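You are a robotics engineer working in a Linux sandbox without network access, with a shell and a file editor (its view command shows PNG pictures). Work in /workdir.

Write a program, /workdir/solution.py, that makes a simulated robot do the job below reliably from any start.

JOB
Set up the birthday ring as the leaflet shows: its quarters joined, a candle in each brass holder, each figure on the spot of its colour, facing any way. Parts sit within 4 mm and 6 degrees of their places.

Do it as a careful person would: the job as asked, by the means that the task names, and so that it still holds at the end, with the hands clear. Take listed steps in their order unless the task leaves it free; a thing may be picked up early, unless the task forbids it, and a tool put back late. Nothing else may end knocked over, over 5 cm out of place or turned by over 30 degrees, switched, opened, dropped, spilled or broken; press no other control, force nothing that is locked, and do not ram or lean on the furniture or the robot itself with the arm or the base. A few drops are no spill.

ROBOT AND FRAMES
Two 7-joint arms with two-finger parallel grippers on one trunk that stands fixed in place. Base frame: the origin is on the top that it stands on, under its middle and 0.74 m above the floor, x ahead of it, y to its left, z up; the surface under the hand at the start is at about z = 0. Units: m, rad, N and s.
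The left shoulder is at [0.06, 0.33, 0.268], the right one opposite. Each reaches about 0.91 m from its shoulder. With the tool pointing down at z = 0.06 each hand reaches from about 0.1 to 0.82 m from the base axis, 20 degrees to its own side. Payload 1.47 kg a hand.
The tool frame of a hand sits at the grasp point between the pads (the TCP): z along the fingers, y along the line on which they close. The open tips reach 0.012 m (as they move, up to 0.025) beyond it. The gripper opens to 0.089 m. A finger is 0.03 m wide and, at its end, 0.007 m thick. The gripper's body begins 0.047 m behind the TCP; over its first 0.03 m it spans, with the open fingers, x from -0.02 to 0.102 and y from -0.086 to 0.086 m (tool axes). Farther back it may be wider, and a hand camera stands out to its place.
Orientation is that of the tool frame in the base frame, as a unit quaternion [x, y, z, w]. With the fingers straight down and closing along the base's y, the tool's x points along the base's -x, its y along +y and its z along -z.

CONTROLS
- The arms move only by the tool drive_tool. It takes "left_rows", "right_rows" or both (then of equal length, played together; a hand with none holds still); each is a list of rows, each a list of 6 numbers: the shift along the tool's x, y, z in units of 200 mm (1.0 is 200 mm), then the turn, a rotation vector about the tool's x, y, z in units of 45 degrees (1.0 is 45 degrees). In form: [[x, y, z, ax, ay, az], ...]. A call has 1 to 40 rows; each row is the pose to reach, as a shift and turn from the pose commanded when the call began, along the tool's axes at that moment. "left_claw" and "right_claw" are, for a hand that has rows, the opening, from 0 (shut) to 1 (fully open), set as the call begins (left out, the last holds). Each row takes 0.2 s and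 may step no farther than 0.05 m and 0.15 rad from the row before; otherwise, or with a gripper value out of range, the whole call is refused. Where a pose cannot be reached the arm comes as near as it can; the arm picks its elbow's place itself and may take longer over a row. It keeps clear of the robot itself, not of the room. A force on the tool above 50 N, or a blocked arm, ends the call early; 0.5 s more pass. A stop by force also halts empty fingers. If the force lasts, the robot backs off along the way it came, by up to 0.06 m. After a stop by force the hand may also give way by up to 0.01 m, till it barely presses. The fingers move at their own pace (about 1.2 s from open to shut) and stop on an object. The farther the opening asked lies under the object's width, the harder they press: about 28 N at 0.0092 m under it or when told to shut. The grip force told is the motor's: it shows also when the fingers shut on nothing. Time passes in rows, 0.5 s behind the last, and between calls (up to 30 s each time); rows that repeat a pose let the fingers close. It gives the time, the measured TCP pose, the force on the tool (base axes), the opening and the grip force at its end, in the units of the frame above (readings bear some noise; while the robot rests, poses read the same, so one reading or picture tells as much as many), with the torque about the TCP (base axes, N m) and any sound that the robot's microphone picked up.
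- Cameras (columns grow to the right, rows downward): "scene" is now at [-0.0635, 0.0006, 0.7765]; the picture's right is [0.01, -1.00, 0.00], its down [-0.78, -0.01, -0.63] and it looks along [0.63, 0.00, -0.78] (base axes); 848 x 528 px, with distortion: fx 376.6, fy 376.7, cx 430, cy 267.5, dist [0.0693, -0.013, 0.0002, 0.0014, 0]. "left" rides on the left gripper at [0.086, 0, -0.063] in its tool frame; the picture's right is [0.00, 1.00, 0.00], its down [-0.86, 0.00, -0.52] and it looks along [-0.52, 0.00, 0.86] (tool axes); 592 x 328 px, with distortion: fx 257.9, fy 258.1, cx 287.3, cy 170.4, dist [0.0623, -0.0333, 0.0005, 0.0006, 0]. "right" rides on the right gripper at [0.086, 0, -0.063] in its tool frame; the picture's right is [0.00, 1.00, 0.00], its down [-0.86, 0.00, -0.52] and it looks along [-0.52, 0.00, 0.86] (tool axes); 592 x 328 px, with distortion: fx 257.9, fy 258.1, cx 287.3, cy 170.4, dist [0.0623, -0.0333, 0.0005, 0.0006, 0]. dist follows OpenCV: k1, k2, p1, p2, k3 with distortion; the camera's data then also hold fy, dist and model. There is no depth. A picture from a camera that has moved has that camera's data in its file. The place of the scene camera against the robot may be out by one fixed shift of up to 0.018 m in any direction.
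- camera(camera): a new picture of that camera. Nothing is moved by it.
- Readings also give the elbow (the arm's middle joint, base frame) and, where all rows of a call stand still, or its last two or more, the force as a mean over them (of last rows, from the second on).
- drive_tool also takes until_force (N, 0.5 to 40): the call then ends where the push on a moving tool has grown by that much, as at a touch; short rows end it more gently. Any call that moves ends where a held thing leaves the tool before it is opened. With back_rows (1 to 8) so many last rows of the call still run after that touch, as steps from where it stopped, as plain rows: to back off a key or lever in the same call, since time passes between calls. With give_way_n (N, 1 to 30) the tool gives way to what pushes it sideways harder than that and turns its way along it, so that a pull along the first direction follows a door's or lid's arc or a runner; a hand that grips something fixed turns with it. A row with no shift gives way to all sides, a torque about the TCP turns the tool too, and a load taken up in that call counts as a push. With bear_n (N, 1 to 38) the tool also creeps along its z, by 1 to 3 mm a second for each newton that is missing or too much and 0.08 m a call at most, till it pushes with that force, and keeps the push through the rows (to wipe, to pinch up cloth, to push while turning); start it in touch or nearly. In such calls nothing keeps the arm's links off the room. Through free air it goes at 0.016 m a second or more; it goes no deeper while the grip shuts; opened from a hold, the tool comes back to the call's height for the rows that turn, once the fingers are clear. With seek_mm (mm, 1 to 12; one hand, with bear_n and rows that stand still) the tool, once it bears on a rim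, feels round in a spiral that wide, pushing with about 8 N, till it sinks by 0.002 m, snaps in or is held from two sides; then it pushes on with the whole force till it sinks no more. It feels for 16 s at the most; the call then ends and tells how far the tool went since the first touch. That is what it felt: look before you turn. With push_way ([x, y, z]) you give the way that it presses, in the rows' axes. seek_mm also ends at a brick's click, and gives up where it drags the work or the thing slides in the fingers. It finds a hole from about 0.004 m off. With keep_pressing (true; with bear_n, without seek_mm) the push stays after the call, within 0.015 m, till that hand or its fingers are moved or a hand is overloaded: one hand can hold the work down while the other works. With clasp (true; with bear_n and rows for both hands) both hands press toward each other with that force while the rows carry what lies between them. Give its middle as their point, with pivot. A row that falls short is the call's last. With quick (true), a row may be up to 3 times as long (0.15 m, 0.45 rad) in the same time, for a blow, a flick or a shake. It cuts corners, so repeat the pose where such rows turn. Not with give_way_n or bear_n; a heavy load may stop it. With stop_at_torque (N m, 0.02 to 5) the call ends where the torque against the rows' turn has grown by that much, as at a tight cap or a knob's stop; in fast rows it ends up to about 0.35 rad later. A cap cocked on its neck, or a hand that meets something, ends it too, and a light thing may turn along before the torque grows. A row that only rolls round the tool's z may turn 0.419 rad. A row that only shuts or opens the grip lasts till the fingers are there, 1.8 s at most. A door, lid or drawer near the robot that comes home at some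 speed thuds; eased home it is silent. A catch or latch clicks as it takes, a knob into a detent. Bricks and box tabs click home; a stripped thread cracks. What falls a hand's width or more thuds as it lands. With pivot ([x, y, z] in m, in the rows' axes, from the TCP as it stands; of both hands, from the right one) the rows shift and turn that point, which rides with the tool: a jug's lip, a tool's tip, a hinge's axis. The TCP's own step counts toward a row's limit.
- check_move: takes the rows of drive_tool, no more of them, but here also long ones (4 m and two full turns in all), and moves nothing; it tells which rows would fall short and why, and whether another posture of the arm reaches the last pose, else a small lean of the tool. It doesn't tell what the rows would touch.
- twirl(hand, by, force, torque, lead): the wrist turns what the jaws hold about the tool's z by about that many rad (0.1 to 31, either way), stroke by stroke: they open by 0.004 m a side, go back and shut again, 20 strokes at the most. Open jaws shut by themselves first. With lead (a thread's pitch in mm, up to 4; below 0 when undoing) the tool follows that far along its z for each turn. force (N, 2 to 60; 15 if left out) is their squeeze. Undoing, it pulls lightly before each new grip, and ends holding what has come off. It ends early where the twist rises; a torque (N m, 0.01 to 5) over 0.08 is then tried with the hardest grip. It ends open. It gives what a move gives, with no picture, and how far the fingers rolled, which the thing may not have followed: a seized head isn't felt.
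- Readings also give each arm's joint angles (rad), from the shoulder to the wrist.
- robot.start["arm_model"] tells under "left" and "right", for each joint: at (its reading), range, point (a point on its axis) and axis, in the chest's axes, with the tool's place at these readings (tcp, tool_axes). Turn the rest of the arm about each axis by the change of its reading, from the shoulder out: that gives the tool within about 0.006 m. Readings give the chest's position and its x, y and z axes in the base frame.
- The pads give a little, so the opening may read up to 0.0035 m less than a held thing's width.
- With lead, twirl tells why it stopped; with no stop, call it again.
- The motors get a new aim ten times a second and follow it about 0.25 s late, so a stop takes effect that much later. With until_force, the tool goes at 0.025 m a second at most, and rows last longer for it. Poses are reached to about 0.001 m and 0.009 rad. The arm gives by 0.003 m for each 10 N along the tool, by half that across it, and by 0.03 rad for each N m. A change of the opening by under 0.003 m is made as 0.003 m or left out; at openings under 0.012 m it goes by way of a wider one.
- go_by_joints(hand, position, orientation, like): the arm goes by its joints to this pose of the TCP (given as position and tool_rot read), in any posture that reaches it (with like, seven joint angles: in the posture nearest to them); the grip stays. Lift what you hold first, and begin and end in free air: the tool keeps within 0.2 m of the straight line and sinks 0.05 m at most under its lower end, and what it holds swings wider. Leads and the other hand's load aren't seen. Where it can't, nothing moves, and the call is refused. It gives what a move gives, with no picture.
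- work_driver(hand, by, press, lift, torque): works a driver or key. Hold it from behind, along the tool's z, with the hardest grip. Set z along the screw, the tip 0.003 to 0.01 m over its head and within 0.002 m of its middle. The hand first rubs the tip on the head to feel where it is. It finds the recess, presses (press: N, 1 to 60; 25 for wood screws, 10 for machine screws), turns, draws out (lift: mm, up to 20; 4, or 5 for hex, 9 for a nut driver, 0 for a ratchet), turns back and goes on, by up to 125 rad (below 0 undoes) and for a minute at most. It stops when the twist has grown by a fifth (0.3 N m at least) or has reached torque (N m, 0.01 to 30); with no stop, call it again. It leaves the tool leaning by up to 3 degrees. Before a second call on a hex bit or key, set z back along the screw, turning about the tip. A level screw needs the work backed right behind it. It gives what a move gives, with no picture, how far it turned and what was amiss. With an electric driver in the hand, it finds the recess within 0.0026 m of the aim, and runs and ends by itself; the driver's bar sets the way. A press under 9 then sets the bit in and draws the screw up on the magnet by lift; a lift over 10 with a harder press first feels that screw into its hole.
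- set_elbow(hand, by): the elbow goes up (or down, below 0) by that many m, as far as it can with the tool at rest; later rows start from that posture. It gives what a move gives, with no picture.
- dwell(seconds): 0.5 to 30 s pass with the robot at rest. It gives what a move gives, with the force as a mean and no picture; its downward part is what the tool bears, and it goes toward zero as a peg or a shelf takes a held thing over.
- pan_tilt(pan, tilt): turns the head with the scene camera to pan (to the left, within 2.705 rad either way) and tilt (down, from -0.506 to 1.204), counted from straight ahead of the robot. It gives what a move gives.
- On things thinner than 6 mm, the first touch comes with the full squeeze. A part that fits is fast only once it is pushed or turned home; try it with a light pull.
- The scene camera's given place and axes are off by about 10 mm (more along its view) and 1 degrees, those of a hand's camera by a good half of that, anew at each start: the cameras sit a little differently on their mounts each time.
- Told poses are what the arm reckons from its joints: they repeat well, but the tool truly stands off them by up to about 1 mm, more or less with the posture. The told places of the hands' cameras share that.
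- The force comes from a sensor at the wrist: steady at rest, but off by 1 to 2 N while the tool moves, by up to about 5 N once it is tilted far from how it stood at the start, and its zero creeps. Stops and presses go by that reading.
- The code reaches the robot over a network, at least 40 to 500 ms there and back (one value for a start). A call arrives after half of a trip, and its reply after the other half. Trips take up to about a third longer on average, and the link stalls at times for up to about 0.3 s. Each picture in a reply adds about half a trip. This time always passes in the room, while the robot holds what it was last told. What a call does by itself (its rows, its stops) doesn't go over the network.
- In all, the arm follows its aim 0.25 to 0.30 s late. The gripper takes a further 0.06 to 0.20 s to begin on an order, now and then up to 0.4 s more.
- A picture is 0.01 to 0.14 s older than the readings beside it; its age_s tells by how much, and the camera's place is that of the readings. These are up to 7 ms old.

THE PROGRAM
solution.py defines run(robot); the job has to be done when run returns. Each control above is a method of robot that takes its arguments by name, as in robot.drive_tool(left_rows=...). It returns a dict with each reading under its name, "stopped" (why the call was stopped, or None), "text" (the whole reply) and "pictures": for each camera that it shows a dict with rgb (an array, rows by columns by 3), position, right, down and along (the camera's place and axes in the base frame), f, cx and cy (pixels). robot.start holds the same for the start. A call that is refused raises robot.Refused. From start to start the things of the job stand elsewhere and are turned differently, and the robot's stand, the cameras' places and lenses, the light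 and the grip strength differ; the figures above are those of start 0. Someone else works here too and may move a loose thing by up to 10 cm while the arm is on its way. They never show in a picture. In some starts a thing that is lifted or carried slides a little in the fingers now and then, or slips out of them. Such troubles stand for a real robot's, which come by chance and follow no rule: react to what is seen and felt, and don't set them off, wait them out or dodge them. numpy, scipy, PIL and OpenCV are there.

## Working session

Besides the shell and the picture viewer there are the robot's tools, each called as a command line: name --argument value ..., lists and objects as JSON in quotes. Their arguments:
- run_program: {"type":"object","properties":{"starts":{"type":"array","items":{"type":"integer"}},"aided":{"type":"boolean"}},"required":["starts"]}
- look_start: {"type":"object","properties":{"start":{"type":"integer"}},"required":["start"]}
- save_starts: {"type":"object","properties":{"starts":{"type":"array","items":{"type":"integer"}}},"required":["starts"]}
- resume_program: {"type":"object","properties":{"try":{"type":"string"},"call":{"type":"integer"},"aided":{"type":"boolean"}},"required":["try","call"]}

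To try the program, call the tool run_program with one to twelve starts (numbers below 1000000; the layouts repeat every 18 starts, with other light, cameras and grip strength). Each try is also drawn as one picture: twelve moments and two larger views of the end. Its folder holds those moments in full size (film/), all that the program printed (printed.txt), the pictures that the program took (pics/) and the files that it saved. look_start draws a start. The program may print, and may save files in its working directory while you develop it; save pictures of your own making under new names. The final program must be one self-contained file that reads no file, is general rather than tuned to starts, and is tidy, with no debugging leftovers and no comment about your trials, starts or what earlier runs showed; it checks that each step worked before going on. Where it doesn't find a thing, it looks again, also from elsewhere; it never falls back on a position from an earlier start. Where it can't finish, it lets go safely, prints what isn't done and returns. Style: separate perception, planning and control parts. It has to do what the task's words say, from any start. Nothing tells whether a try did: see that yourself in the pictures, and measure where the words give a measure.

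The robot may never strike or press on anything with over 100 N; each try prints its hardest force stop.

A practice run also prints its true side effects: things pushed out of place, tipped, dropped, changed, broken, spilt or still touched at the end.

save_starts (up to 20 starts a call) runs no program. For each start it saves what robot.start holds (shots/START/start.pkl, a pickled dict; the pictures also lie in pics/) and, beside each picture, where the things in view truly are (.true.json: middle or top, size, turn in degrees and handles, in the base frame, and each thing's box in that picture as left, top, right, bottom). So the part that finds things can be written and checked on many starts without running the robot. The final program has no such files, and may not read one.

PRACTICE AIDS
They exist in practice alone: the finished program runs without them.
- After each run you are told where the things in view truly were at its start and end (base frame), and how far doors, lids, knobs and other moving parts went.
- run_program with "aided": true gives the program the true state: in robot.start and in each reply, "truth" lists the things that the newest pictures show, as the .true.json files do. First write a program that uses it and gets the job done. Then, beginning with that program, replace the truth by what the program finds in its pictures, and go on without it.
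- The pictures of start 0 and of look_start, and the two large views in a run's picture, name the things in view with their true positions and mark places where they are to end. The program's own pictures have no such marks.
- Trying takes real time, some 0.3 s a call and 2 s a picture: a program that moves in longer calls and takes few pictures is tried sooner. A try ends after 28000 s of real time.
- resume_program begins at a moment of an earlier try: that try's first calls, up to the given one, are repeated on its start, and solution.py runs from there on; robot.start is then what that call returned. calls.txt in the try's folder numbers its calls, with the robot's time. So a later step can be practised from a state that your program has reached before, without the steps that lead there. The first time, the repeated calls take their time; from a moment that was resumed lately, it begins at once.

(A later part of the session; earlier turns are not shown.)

run_program --starts '[130,131,132,133,134,135,136,137,138,139,140,141]'

```text
start 130: the program ran to its end; ended at 1063 s after 564 calls; force stops 0; side effects: none; picture: runs/031_start130/film.png
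truly, at the start (base frame, m): blue ring quarter middle [0.479, -0.006, 0.01], turned -156.0 degrees; green ring quarter middle [0.678, -0.167, 0.019], turned 104.0 degrees; yellow ring quarter middle [0.457, -0.282, 0.019], turned 92.0 degrees; red ring quarter middle [0.554, -0.279, 0.019], turned 92.0 degrees; brass candle holder middle [0.671, 0.192, 0.021], turned 90.0 degrees; beeswax candle middle [0.449, 0.192, 0.05], turned 90.0 degrees; brass candle holder middle [0.671, 0.254, 0.021], turned 90.0 degrees; beeswax candle middle [0.449, 0.254, 0.05], turned 90.0 degrees; brass candle holder middle [0.671, 0.316, 0.021], turned 90.0 degrees; beeswax candle middle [0.449, 0.316, 0.05], turned 90.0 degrees; brass candle holder middle [0.665, 0.432, 0.01], turned -177.0 degrees; beeswax candle middle [0.449, 0.378, 0.05], turned 90.0 degrees; wooden number four middle [0.523, 0.254, 0.042], turned 90.0 degrees; wooden sailing boat middle [0.597, 0.192, 0.042], turned 90.0 degrees; wooden fish middle [0.523, 0.378, 0.032], turned 90.0 degrees; wooden lighthouse middle [0.597, 0.316, 0.044], turned 90.0 degrees
truly, at the end (base frame, m): blue ring quarter middle [0.578, -0.001, 0.01], turned -90.0 degrees; green ring quarter middle [0.48, -0.1, 0.01], turned -180.0 degrees; yellow ring quarter middle [0.383, -0.003, 0.01], turned 90.0 degrees; red ring quarter middle [0.48, 0.095, 0.01], turned 1.0 degrees; brass candle holder middle [0.481, -0.113, 0.022], turned 25.0 degrees; beeswax candle middle [0.48, 0.108, 0.067], turned 74.0 degrees; brass candle holder middle [0.48, 0.107, 0.022], turned 15.0 degrees; beeswax candle middle [0.481, -0.113, 0.067], turned 57.0 degrees; brass candle holder middle [0.371, -0.002, 0.022], turned 77.0 degrees; beeswax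 candle middle [0.591, -0.001, 0.067], turned 55.0 degrees; brass candle holder middle [0.59, -0.001, 0.022], turned 60.0 degrees; beeswax candle middle [0.371, -0.002, 0.067], turned 72.0 degrees; wooden number four middle [0.386, -0.057, 0.043], turned 135.0 degrees; wooden sailing boat middle [0.535, -0.097, 0.043], turned 135.0 degrees; wooden fish middle [0.425, -0.099, 0.033], turned 135.0 degrees; wooden lighthouse middle [0.576, 0.054, 0.045], turned 150.0 degrees
The birthday ring is set up.

start 131: the program ran to its end; ended at 1272 s after 660 calls; force stops 0; side effects: none; picture: runs/031_start131/film.png
truly, at the start (base frame, m): blue ring quarter middle [0.474, 0.0, 0.01], turned 3.0 degrees; green ring quarter middle [0.68, -0.323, 0.019], turned -86.0 degrees; yellow ring quarter middle [0.476, -0.289, 0.019], turned 91.0 degrees; red ring quarter middle [0.574, -0.288, 0.019], turned 91.0 degrees; brass candle holder middle [0.716, 0.379, 0.015], turned 73.0 degrees; beeswax candle middle [0.449, 0.192, 0.05], turned 90.0 degrees; brass candle holder middle [0.419, 0.414, 0.015], turned 63.0 degrees; beeswax candle middle [0.449, 0.254, 0.05], turned 90.0 degrees; brass candle holder middle [0.484, 0.154, 0.015], turned -76.0 degrees; beeswax candle middle [0.449, 0.316, 0.05], turned 90.0 degrees; brass candle holder middle [0.671, 0.378, 0.021], turned 90.0 degrees; beeswax candle middle [0.449, 0.378, 0.05], turned 90.0 degrees; wooden number four middle [0.523, 0.254, 0.042], turned 90.0 degrees; wooden sailing boat middle [0.597, 0.192, 0.042], turned 90.0 degrees; wooden fish middle [0.523, 0.378, 0.032], turned 90.0 degrees; wooden lighthouse middle [0.597, 0.316, 0.044], turned 90.0 degrees
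truly, at the end (base frame, m): blue ring quarter middle [0.586, 0.02, 0.01], turned -75.0 degrees; green ring quarter middle [0.516, -0.098, 0.01], turned -167.0 degrees; yellow ring quarter middle [0.395, -0.025, 0.01], turned 105.0 degrees; red ring quarter middle [0.465, 0.092, 0.01], turned 13.0 degrees; brass candle holder middle [0.463, 0.104, 0.022], turned 35.0 degrees; beeswax candle middle [0.463, 0.104, 0.067], turned 70.0 degrees; brass candle holder middle [0.383, -0.029, 0.022], turned 81.0 degrees; beeswax candle middle [0.598, 0.023, 0.067], turned 71.0 degrees; brass candle holder middle [0.598, 0.023, 0.022], turned -134.0 degrees; beeswax candle middle [0.519, -0.111, 0.067], turned 47.0 degrees; brass candle holder middle [0.519, -0.111, 0.022], turned 27.0 degrees; beeswax candle middle [0.383, -0.028, 0.067], turned 76.0 degrees; wooden number four middle [0.412, -0.078, 0.043], turned 135.0 degrees; wooden sailing boat middle [0.569, -0.084, 0.043], turned 132.0 degrees; wooden fish middle [0.461, -0.107, 0.033], turned 132.0 degrees; wooden lighthouse middle [0.569, 0.073, 0.045], turned 151.0 degrees
Trouble: the holder does not sit in the fingers as it should.
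The birthday ring is set up.

start 132: the program ran to its end; ended at 986 s after 567 calls; force stops 0; side effects: none; picture: runs/031_start132/film.png
truly, at the start (base frame, m): blue ring quarter middle [0.429, -0.02, 0.01], turned -104.0 degrees; green ring quarter middle [0.696, -0.157, 0.019], turned 79.0 degrees; yellow ring quarter middle [0.462, -0.275, 0.019], turned 90.0 degrees; red ring quarter middle [0.646, -0.345, 0.019], turned -164.0 degrees; brass candle holder middle [0.671, 0.192, 0.021], turned 90.0 degrees; beeswax candle middle [0.449, 0.192, 0.05], turned 90.0 degrees; brass candle holder middle [0.641, 0.139, 0.01], turned 173.0 degrees; beeswax candle middle [0.449, 0.254, 0.05], turned 90.0 degrees; brass candle holder middle [0.711, 0.381, 0.015], turned -139.0 degrees; beeswax candle middle [0.449, 0.316, 0.05], turned 90.0 degrees; brass candle holder middle [0.715, 0.193, 0.015], turned 70.0 degrees; beeswax candle middle [0.449, 0.378, 0.05], turned 90.0 degrees; wooden number four middle [0.523, 0.254, 0.042], turned 90.0 degrees; wooden sailing boat middle [0.471, 0.11, 0.009], turned 1.0 degrees; wooden fish middle [0.523, 0.378, 0.032], turned 90.0 degrees; wooden lighthouse middle [0.597, 0.316, 0.044], turned 90.0 degrees
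truly, at the end (base frame, m): blue ring quarter middle [0.584, 0.002, 0.01], turned -90.0 degrees; green ring quarter middle [0.485, -0.097, 0.01], turned 180.0 degrees; yellow ring quarter middle [0.388, 0.002, 0.01], turned 89.0 degrees; red ring quarter middle [0.486, 0.1, 0.01], turned 0.0 degrees; brass candle holder middle [0.376, 0.002, 0.022], turned 86.0 degrees; beeswax candle middle [0.485, -0.11, 0.067], turned 58.0 degrees; brass candle holder middle [0.485, -0.109, 0.022], turned -142.0 degrees; beeswax candle middle [0.376, 0.002, 0.067], turned 50.0 degrees; brass candle holder middle [0.487, 0.112, 0.022], turned 127.0 degrees; beeswax candle middle [0.597, 0.002, 0.067], turned 70.0 degrees; brass candle holder middle [0.597, 0.002, 0.022], turned 78.0 degrees; beeswax candle middle [0.487, 0.112, 0.067], turned 89.0 degrees; wooden number four middle [0.389, -0.053, 0.043], turned 135.0 degrees; wooden sailing boat middle [0.54, -0.094, 0.043], turned 30.0 degrees; wooden fish middle [0.43, -0.094, 0.033], turned 135.0 degrees; wooden lighthouse middle [0.582, 0.057, 0.045], turned 150.0 degrees
The birthday ring is set up.

start 133: the program ran to its end; ended at 1077 s after 594 calls; force stops 0; side effects: none; picture: runs/031_start133/film.png
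truly, at the start (base frame, m): blue ring quarter middle [0.464, 0.072, 0.01], turned 20.0 degrees; green ring quarter middle [0.643, -0.205, 0.019], turned -84.0 degrees; yellow ring quarter middle [0.439, -0.284, 0.019], turned 94.0 degrees; red ring quarter middle [0.536, -0.277, 0.019], turned 94.0 degrees; brass candle holder middle [0.71, 0.163, 0.015], turned -154.0 degrees; beeswax candle middle [0.443, 0.189, 0.05], turned 90.0 degrees; brass candle holder middle [0.665, 0.252, 0.021], turned 90.0 degrees; beeswax candle middle [0.443, 0.251, 0.05], turned 90.0 degrees; brass candle holder middle [0.713, 0.33, 0.015], turned -62.0 degrees; beeswax candle middle [0.443, 0.313, 0.05], turned 90.0 degrees; brass candle holder middle [0.721, 0.387, 0.01], turned 130.0 degrees; beeswax candle middle [0.443, 0.375, 0.05], turned 90.0 degrees; wooden number four middle [0.517, 0.251, 0.042], turned 90.0 degrees; wooden sailing boat middle [0.591, 0.189, 0.042], turned 90.0 degrees; wooden fish middle [0.517, 0.375, 0.032], turned 90.0 degrees; wooden lighthouse middle [0.591, 0.313, 0.044], turned 90.0 degrees
truly, at the end (base frame, m): blue ring quarter middle [0.575, -0.001, 0.01], turned -90.0 degrees; green ring quarter middle [0.477, -0.1, 0.01], turned -179.0 degrees; yellow ring quarter middle [0.379, -0.003, 0.01], turned 90.0 degrees; red ring quarter middle [0.476, 0.096, 0.01], turned 1.0 degrees; brass candle holder middle [0.588, -0.001, 0.022], turned -145.0 degrees; beeswax candle middle [0.477, -0.112, 0.067], turned 60.0 degrees; brass candle holder middle [0.476, 0.108, 0.022], turned 40.0 degrees; beeswax candle middle [0.477, 0.108, 0.067], turned 74.0 degrees; brass candle holder middle [0.477, -0.112, 0.022], turned -133.0 degrees; beeswax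 candle middle [0.588, -0.001, 0.067], turned 71.0 degrees; brass candle holder middle [0.367, -0.003, 0.022], turned -153.0 degrees; beeswax candle middle [0.368, -0.003, 0.067], turned 41.0 degrees; wooden number four middle [0.382, -0.058, 0.043], turned 135.0 degrees; wooden sailing boat middle [0.533, -0.097, 0.043], turned 135.0 degrees; wooden fish middle [0.422, -0.098, 0.033], turned 135.0 degrees; wooden lighthouse middle [0.573, 0.053, 0.045], turned 150.0 degrees
Trouble: the yellow is not where it was.
The birthday ring is set up.

start 134: the program ran to its end; ended at 1028 s after 595 calls; force stops 0; side effects: none; picture: runs/031_start134/film.png
truly, at the start (base frame, m): blue ring quarter middle [0.463, 0.03, 0.01], turned -142.0 degrees; green ring quarter middle [0.633, -0.218, 0.019], turned 92.0 degrees; yellow ring quarter middle [0.438, -0.225, 0.019], turned 92.0 degrees; red ring quarter middle [0.536, -0.222, 0.019], turned 92.0 degrees; brass candle holder middle [0.712, 0.199, 0.015], turned -92.0 degrees; beeswax candle middle [0.449, 0.192, 0.05], turned 90.0 degrees; brass candle holder middle [0.67, 0.192, 0.02], turned -101.0 degrees; beeswax candle middle [0.449, 0.254, 0.05], turned 90.0 degrees; brass candle holder middle [0.714, 0.35, 0.015], turned 164.0 degrees; beeswax candle middle [0.449, 0.316, 0.05], turned 90.0 degrees; brass candle holder middle [0.671, 0.378, 0.021], turned 90.0 degrees; beeswax candle middle [0.449, 0.378, 0.05], turned 90.0 degrees; wooden number four middle [0.523, 0.254, 0.042], turned 90.0 degrees; wooden sailing boat middle [0.597, 0.192, 0.042], turned 90.0 degrees; wooden fish middle [0.523, 0.378, 0.032], turned 90.0 degrees; wooden lighthouse middle [0.597, 0.316,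 0.044], turned 90.0 degrees
truly, at the end (base frame, m): blue ring quarter middle [0.489, 0.112, 0.01], turned -29.0 degrees; green ring quarter middle [0.527, -0.021, 0.01], turned -120.0 degrees; yellow ring quarter middle [0.393, -0.057, 0.01], turned 150.0 degrees; red ring quarter middle [0.356, 0.075, 0.01], turned 60.0 degrees; brass candle holder middle [0.346, 0.081, 0.022], turned -130.0 degrees; beeswax candle middle [0.496, 0.123, 0.067], turned 78.0 degrees; brass candle holder middle [0.387, -0.069, 0.022], turned -171.0 degrees; beeswax candle middle [0.346, 0.081, 0.067], turned 57.0 degrees; brass candle holder middle [0.538, -0.027, 0.022], turned 126.0 degrees; beeswax candle middle [0.387, -0.069, 0.067], turned 41.0 degrees; brass candle holder middle [0.496, 0.123, 0.022], turned 142.0 degrees; beeswax candle middle [0.538, -0.028, 0.067], turned 90.0 degrees; wooden number four middle [0.442, -0.083, 0.043], turned 135.0 degrees; wooden sailing boat middle [0.552, 0.027, 0.043], turned 150.0 degrees; wooden fish middle [0.497, -0.068, 0.033], turned 136.0 degrees; wooden lighthouse middle [0.44, 0.138, 0.045], turned 150.0 degrees
Trouble: the green slipped out of the fingers.
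The birthday ring is set up.

start 135: the program ran to its end; ended at 1020 s after 609 calls; force stops 0; side effects: none; picture: runs/031_start135/film.png
truly, at the start (base frame, m): blue ring quarter middle [0.435, -0.007, 0.01], turned 27.0 degrees; green ring quarter middle [0.72, -0.24, 0.017], turned -86.0 degrees; yellow ring quarter middle [0.431, -0.218, 0.019], turned -130.0 degrees; red ring quarter middle [0.594, -0.218, 0.019], turned 104.0 degrees; brass candle holder middle [0.715, 0.163, 0.015], turned -78.0 degrees; beeswax candle middle [0.449, 0.192, 0.05], turned 90.0 degrees; brass candle holder middle [0.715, 0.298, 0.015], turned -176.0 degrees; beeswax candle middle [0.449, 0.254, 0.05], turned 90.0 degrees; brass candle holder middle [0.715, 0.23, 0.015], turned -82.0 degrees; beeswax candle middle [0.449, 0.316, 0.05], turned 90.0 degrees; brass candle holder middle [0.451, 0.414, 0.015], turned 95.0 degrees; beeswax candle middle [0.449, 0.378, 0.05], turned 90.0 degrees; wooden number four middle [0.523, 0.254, 0.042], turned 90.0 degrees; wooden sailing boat middle [0.597, 0.192, 0.042], turned 90.0 degrees; wooden fish middle [0.554, 0.417, 0.026], turned 104.0 degrees; wooden lighthouse middle [0.714, 0.338, 0.038], turned 165.0 degrees
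truly, at the end (base frame, m): blue ring quarter middle [0.555, 0.051, 0.01], turned -60.0 degrees; green ring quarter middle [0.52, -0.081, 0.01], turned -150.0 degrees; yellow ring quarter middle [0.385, -0.046, 0.01], turned 120.0 degrees; red ring quarter middle [0.421, 0.087, 0.01], turned 30.0 degrees; brass candle holder middle [0.526, -0.092, 0.022], turned -113.0 degrees; beeswax candle middle [0.415, 0.097, 0.067], turned 71.0 degrees; brass candle holder middle [0.566, 0.057, 0.022], turned -106.0 degrees; beeswax candle middle [0.567, 0.057, 0.067], turned 65.0 degrees; brass candle holder middle [0.415, 0.097, 0.022], turned -131.0 degrees; beeswax candle middle [0.374, -0.053, 0.067], turned 49.0 degrees; brass candle holder middle [0.374, -0.052, 0.022], turned 175.0 degrees; beeswax candle middle [0.526, -0.092, 0.067], turned 78.0 degrees; wooden number four middle [0.415, -0.093, 0.043], turned 135.0 degrees; wooden sailing boat middle [0.566, -0.052, 0.043], turned 135.0 degrees; wooden fish middle [0.47, -0.107, 0.033], turned 60.0 degrees; wooden lighthouse middle [0.525, 0.097, 0.045], turned 151.0 degrees
Trouble: something is in the way above the green.
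Trouble: the holder is not where it was.
The birthday ring is set up.

start 136: the program ran to its end; ended at 1300 s after 718 calls; force stops 0; side effects: none; picture: runs/031_start136/film.png
truly, at the start (base frame, m): blue ring quarter middle [0.446, -0.057, 0.01], turned 177.0 degrees; green ring quarter middle [0.694, -0.25, 0.019], turned -54.0 degrees; yellow ring quarter middle [0.442, -0.243, 0.019], turned -79.0 degrees; red ring quarter middle [0.554, -0.289, 0.019], turned 90.0 degrees; brass candle holder middle [0.679, 0.134, 0.01], turned -3.0 degrees; beeswax candle middle [0.449, 0.192, 0.05], turned 90.0 degrees; brass candle holder middle [0.671, 0.254, 0.021], turned 90.0 degrees; beeswax candle middle [0.449, 0.254, 0.05], turned 90.0 degrees; brass candle holder middle [0.638, 0.415, 0.015], turned 102.0 degrees; beeswax candle middle [0.449, 0.316, 0.05], turned 90.0 degrees; brass candle holder middle [0.571, 0.433, 0.01], turned -137.0 degrees; beeswax candle middle [0.449, 0.378, 0.05], turned 90.0 degrees; wooden number four middle [0.523, 0.254, 0.042], turned 90.0 degrees; wooden sailing boat middle [0.597, 0.192, 0.042], turned 90.0 degrees; wooden fish middle [0.523, 0.378, 0.032], turned 90.0 degrees; wooden lighthouse middle [0.597, 0.316, 0.044], turned 90.0 degrees
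truly, at the end (base frame, m): blue ring quarter middle [0.568, 0.007, 0.01], turned -90.0 degrees; green ring quarter middle [0.469, -0.091, 0.01], turned -180.0 degrees; yellow ring quarter middle [0.372, 0.006, 0.01], turned 89.0 degrees; red ring quarter middle [0.47, 0.105, 0.01], turned 0.0 degrees; brass candle holder middle [0.581, 0.007, 0.022], turned 60.0 degrees; beeswax candle middle [0.36, 0.007, 0.067], turned 62.0 degrees; brass candle holder middle [0.47, -0.104, 0.022], turned 18.0 degrees; beeswax candle middle [0.581, 0.007, 0.067], turned 72.0 degrees; brass candle holder middle [0.36, 0.007, 0.022], turned 157.0 degrees; beeswax candle middle [0.471, 0.118, 0.067], turned 60.0 degrees; brass candle holder middle [0.471, 0.117, 0.022], turned -156.0 degrees; beeswax candle middle [0.47, -0.104, 0.067], turned 80.0 degrees; wooden number four middle [0.374, -0.048, 0.043], turned 134.0 degrees; wooden sailing boat middle [0.524, -0.089, 0.043], turned 135.0 degrees; wooden fish middle [0.414, -0.089, 0.033], turned 134.0 degrees; wooden lighthouse middle [0.566, 0.063, 0.045], turned 150.0 degrees
The birthday ring is set up.

start 137: the program ran to its end; ended at 1316 s after 664 calls; force stops 0; side effects: none; picture: runs/031_start137/film.png
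truly, at the start (base frame, m): blue ring quarter middle [0.471, 0.018, 0.01], turned 81.0 degrees; green ring quarter middle [0.683, -0.235, 0.019], turned 91.0 degrees; yellow ring quarter middle [0.449, -0.279, 0.019], turned 89.0 degrees; red ring quarter middle [0.547, -0.281, 0.019], turned 89.0 degrees; brass candle holder middle [0.647, 0.137, 0.01], turned 169.0 degrees; beeswax candle middle [0.449, 0.192, 0.05], turned 90.0 degrees; brass candle holder middle [0.716, 0.227, 0.015], turned 14.0 degrees; beeswax candle middle [0.449, 0.254, 0.05], turned 90.0 degrees; brass candle holder middle [0.701, 0.418, 0.015], turned 0.0 degrees; beeswax candle middle [0.449, 0.316, 0.05], turned 90.0 degrees; brass candle holder middle [0.607, 0.419, 0.015], turned -120.0 degrees; beeswax candle middle [0.449, 0.378, 0.05], turned 90.0 degrees; wooden number four middle [0.406, 0.418, 0.036], turned 130.0 degrees; wooden sailing boat middle [0.713, 0.176, 0.036], turned -92.0 degrees; wooden fish middle [0.523, 0.378, 0.032], turned 90.0 degrees; wooden lighthouse middle [0.716, 0.328, 0.038], turned -114.0 degrees
truly, at the end (base frame, m): blue ring quarter middle [0.579, 0.02, 0.01], turned -91.0 degrees; green ring quarter middle [0.48, -0.08, 0.01], turned -179.0 degrees; yellow ring quarter middle [0.382, 0.016, 0.01], turned 89.0 degrees; red ring quarter middle [0.481, 0.116, 0.01], turned 2.0 degrees; brass candle holder middle [0.592, 0.019, 0.022], turned -104.0 degrees; beeswax candle middle [0.37, 0.016, 0.067], turned 58.0 degrees; brass candle holder middle [0.725, 0.242, 0.01], turned 54.0 degrees; beeswax candle middle [0.592, 0.019, 0.067], turned 77.0 degrees; brass candle holder middle [0.481, -0.093, 0.022], turned -129.0 degrees; beeswax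 candle middle [0.449, 0.316, 0.05], turned 90.0 degrees; brass candle holder middle [0.37, 0.016, 0.022], turned -100.0 degrees; beeswax candle middle [0.481, -0.093, 0.067], turned 77.0 degrees; wooden number four middle [0.383, -0.038, 0.043], turned 119.0 degrees; wooden sailing boat middle [0.535, -0.077, 0.043], turned -44.0 degrees; wooden fish middle [0.425, -0.079, 0.033], turned 137.0 degrees; wooden lighthouse middle [0.578, 0.075, 0.045], turned 149.0 degrees
Trouble: the blue is not where it was.
Trouble: the holder slipped out of the fingers.
Trouble: the tree does not go in.
Not in place: holder, candle.

start 138: the program ran to its end; ended at 965 s after 549 calls; force stops 0; side effects: none; picture: runs/031_start138/film.png
truly, at the start (base frame, m): blue ring quarter middle [0.45, 0.081, 0.01], turned 176.0 degrees; green ring quarter middle [0.662, -0.154, 0.019], turned -88.0 degrees; yellow ring quarter middle [0.372, -0.258, 0.019], turned -70.0 degrees; red ring quarter middle [0.524, -0.183, 0.019], turned -82.0 degrees; brass candle holder middle [0.665, 0.402, 0.015], turned 82.0 degrees; beeswax candle middle [0.399, 0.192, 0.05], turned 90.0 degrees; brass candle holder middle [0.621, 0.254, 0.021], turned 90.0 degrees; beeswax candle middle [0.399, 0.254, 0.05], turned 90.0 degrees; brass candle holder middle [0.621, 0.316, 0.021], turned 90.0 degrees; beeswax candle middle [0.399, 0.316, 0.05], turned 90.0 degrees; brass candle holder middle [0.621, 0.378, 0.021], turned 90.0 degrees; beeswax candle middle [0.399, 0.378, 0.05], turned 90.0 degrees; wooden number four middle [0.357, 0.415, 0.036], turned -100.0 degrees; wooden sailing boat middle [0.664, 0.154, 0.036], turned 145.0 degrees; wooden fish middle [0.473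, 0.378, 0.032], turned 90.0 degrees; wooden lighthouse middle [0.547, 0.316, 0.044], turned 90.0 degrees
truly, at the end (base frame, m): blue ring quarter middle [0.551, 0.057, 0.01], turned -60.0 degrees; green ring quarter middle [0.515, -0.077, 0.01], turned -150.0 degrees; yellow ring quarter middle [0.382, -0.041, 0.01], turned 120.0 degrees; red ring quarter middle [0.417, 0.093, 0.01], turned 30.0 degrees; brass candle holder middle [0.561, 0.062, 0.022], turned 83.0 degrees; beeswax candle middle [0.411, 0.104, 0.067], turned 79.0 degrees; brass candle holder middle [0.521, -0.088, 0.022], turned 56.0 degrees; beeswax candle middle [0.562, 0.063, 0.067], turned 69.0 degrees; brass candle holder middle [0.411, 0.104, 0.022], turned 57.0 degrees; beeswax candle middle [0.521, -0.088, 0.067], turned 49.0 degrees; brass candle holder middle [0.371, -0.046, 0.022], turned 101.0 degrees; beeswax candle middle [0.37, -0.046, 0.067], turned 75.0 degrees; wooden number four middle [0.411, -0.087, 0.043], turned -45.0 degrees; wooden sailing boat middle [0.561, -0.047, 0.043], turned 150.0 degrees; wooden fish middle [0.466, -0.102, 0.033], turned 135.0 degrees; wooden lighthouse middle [0.521, 0.103, 0.045], turned 150.0 degrees
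Trouble: the right hand was stopped on its way.
The birthday ring is set up.

start 139: the program ran to its end; ended at 1679 s after 819 calls; force stops 0; side effects: none; picture: runs/031_start139/film.png
truly, at the start (base frame, m): blue ring quarter middle [0.481, 0.034, 0.01], turned -178.0 degrees; green ring quarter middle [0.663, -0.248, 0.019], turned 80.0 degrees; yellow ring quarter middle [0.471, -0.216, 0.019], turned 80.0 degrees; red ring quarter middle [0.567, -0.232, 0.019], turned 80.0 degrees; brass candle holder middle [0.663, 0.073, 0.015], turned -126.0 degrees; beeswax candle middle [0.449, 0.192, 0.05], turned 90.0 degrees; brass candle holder middle [0.671, 0.254, 0.021], turned 90.0 degrees; beeswax candle middle [0.449, 0.254, 0.05], turned 90.0 degrees; brass candle holder middle [0.671, 0.316, 0.021], turned 90.0 degrees; beeswax candle middle [0.449, 0.316, 0.05], turned 90.0 degrees; brass candle holder middle [0.711, 0.27, 0.015], turned 171.0 degrees; beeswax candle middle [0.449, 0.378, 0.05], turned 90.0 degrees; wooden number four middle [0.523, 0.254, 0.042], turned 90.0 degrees; wooden sailing boat middle [0.405, 0.418, 0.036], turned 179.0 degrees; wooden fish middle [0.523, 0.378, 0.032], turned 90.0 degrees; wooden lighthouse middle [0.716, 0.39, 0.038], turned 26.0 degrees
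truly, at the end (base frame, m): blue ring quarter middle [0.498, 0.114, 0.01], turned 32.0 degrees; green ring quarter middle [0.634, 0.084, 0.01], turned -57.0 degrees; yellow ring quarter middle [0.605, -0.05, 0.01], turned -148.0 degrees; red ring quarter middle [0.469, -0.021, 0.01], turned 123.0 degrees; brass candle holder middle [0.459, -0.028, 0.022], turned -170.0 degrees; beeswax candle middle [0.459, -0.028, 0.067], turned 62.0 degrees; brass candle holder middle [0.645, 0.091, 0.022], turned 109.0 degrees; beeswax candle middle [0.492, 0.124, 0.067], turned 74.0 degrees; brass candle holder middle [0.612, -0.061, 0.022], turned 68.0 degrees; beeswax candle middle [0.613, -0.061, 0.067], turned 48.0 degrees; brass candle holder middle [0.492, 0.124, 0.022], turned 152.0 degrees; beeswax candle middle [0.645, 0.09, 0.067], turned 96.0 degrees; wooden number four middle [0.651, -0.019, 0.043], turned 17.0 degrees; wooden sailing boat middle [0.602, 0.129, 0.043], turned -43.0 degrees; wooden fish middle [0.662, 0.036, 0.033], turned 48.0 degrees; wooden lighthouse middle [0.453, 0.083, 0.045], turned -28.0 degrees
Trouble: the green does not go in.
Trouble: the green does not go in.
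Trouble: the green does not go in.
The birthday ring is set up.

start 140: the program ran to its end; ended at 1113 s after 535 calls; force stops 0; side effects: none; picture: runs/031_start140/film.png
truly, at the start (base frame, m): blue ring quarter middle [0.454, 0.036, 0.01], turned -139.0 degrees; green ring quarter middle [0.652, -0.28, 0.019], turned 86.0 degrees; yellow ring quarter middle [0.427, -0.228, 0.019], turned -117.0 degrees; red ring quarter middle [0.555, -0.274, 0.019], turned 86.0 degrees; brass candle holder middle [0.713, 0.236, 0.015], turned 119.0 degrees; beeswax candle middle [0.449, 0.192, 0.05], turned 90.0 degrees; brass candle holder middle [0.716, 0.285, 0.015], turned -143.0 degrees; beeswax candle middle [0.449, 0.254, 0.05], turned 90.0 degrees; brass candle holder middle [0.671, 0.316, 0.021], turned 90.0 degrees; beeswax candle middle [0.449, 0.316, 0.05], turned 90.0 degrees; brass candle holder middle [0.715, 0.406, 0.015], turned 44.0 degrees; beeswax candle middle [0.449, 0.378, 0.05], turned 90.0 degrees; wooden number four middle [0.523, 0.254, 0.042], turned 90.0 degrees; wooden sailing boat middle [0.597, 0.192, 0.042], turned 90.0 degrees; wooden fish middle [0.523, 0.378, 0.032], turned 90.0 degrees; wooden lighthouse middle [0.597, 0.316, 0.044], turned 90.0 degrees
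truly, at the end (base frame, m): blue ring quarter middle [0.585, 0.026, 0.01], turned -75.0 degrees; green ring quarter middle [0.515, -0.094, 0.01], turned -166.0 degrees; yellow ring quarter middle [0.396, -0.023, 0.01], turned 104.0 degrees; red ring quarter middle [0.466, 0.096, 0.01], turned 14.0 degrees; brass candle holder middle [0.598, 0.029, 0.022], turned 98.0 degrees; beeswax candle middle [0.598, 0.028, 0.067], turned 79.0 degrees; brass candle holder middle [0.463, 0.108, 0.022], turned -168.0 degrees; beeswax candle middle [0.384, -0.026, 0.067], turned 56.0 degrees; brass candle holder middle [0.384, -0.025, 0.022], turned 100.0 degrees; beeswax candle middle [0.518, -0.107, 0.067], turned 53.0 degrees; brass candle holder middle [0.518, -0.107, 0.022], turned -52.0 degrees; beeswax candle middle [0.462, 0.108, 0.067], turned 35.0 degrees; wooden number four middle [0.412, -0.076, 0.043], turned 134.0 degrees; wooden sailing boat middle [0.567, -0.078, 0.043], turned 134.0 degrees; wooden fish middle [0.461, -0.106, 0.033], turned 134.0 degrees; wooden lighthouse middle [0.569, 0.079, 0.045], turned 150.0 degrees
The birthday ring is set up.

start 141: the program ran to its end; ended at 1114 s after 629 calls; force stops 0; side effects: none; picture: runs/031_start141/film.png
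truly, at the start (base frame, m): blue ring quarter middle [0.473, -0.002, 0.01], turned -127.0 degrees; green ring quarter middle [0.669, -0.278, 0.019], turned 91.0 degrees; yellow ring quarter middle [0.474, -0.28, 0.019], turned 91.0 degrees; red ring quarter middle [0.562, -0.224, 0.019], turned -90.0 degrees; brass candle holder middle [0.671, 0.192, 0.021], turned 90.0 degrees; beeswax candle middle [0.449, 0.192, 0.05], turned 90.0 degrees; brass candle holder middle [0.671, 0.254, 0.021], turned 90.0 degrees; beeswax candle middle [0.449, 0.254, 0.05], turned 90.0 degrees; brass candle holder middle [0.671, 0.316, 0.021], turned 90.0 degrees; beeswax candle middle [0.449, 0.316, 0.05], turned 90.0 degrees; brass candle holder middle [0.641, 0.414, 0.015], turned -74.0 degrees; beeswax candle middle [0.449, 0.378, 0.05], turned 90.0 degrees; wooden number four middle [0.716, 0.222, 0.036], turned 109.0 degrees; wooden sailing boat middle [0.597, 0.192, 0.042], turned 90.0 degrees; wooden fish middle [0.443, 0.418, 0.026], turned -176.0 degrees; wooden lighthouse middle [0.597, 0.316, 0.044], turned 90.0 degrees
truly, at the end (base frame, m): blue ring quarter middle [0.584, 0.019, 0.01], turned -75.0 degrees; green ring quarter middle [0.516, -0.101, 0.01], turned -164.0 degrees; yellow ring quarter middle [0.395, -0.033, 0.01], turned 106.0 degrees; red ring quarter middle [0.463, 0.088, 0.01], turned 15.0 degrees; brass candle holder middle [0.52, -0.113, 0.022], turned 38.0 degrees; beeswax candle middle [0.461, 0.1, 0.067], turned 77.0 degrees; brass candle holder middle [0.46, 0.1, 0.022], turned 38.0 degrees; beeswax candle middle [0.597, 0.022, 0.067], turned 67.0 degrees; brass candle holder middle [0.596, 0.022, 0.022], turned 99.0 degrees; beeswax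 candle middle [0.384, -0.037, 0.067], turned 40.0 degrees; brass candle holder middle [0.383, -0.036, 0.022], turned -36.0 degrees; beeswax candle middle [0.52, -0.113, 0.067], turned 75.0 degrees; wooden number four middle [0.411, -0.085, 0.043], turned 136.0 degrees; wooden sailing boat middle [0.569, -0.084, 0.043], turned 136.0 degrees; wooden fish middle [0.462, -0.113, 0.033], turned 166.0 degrees; wooden lighthouse middle [0.568, 0.072, 0.045], turned 151.0 degrees
Trouble: the holder slipped out of the fingers.
The birthday ring is set up.
```

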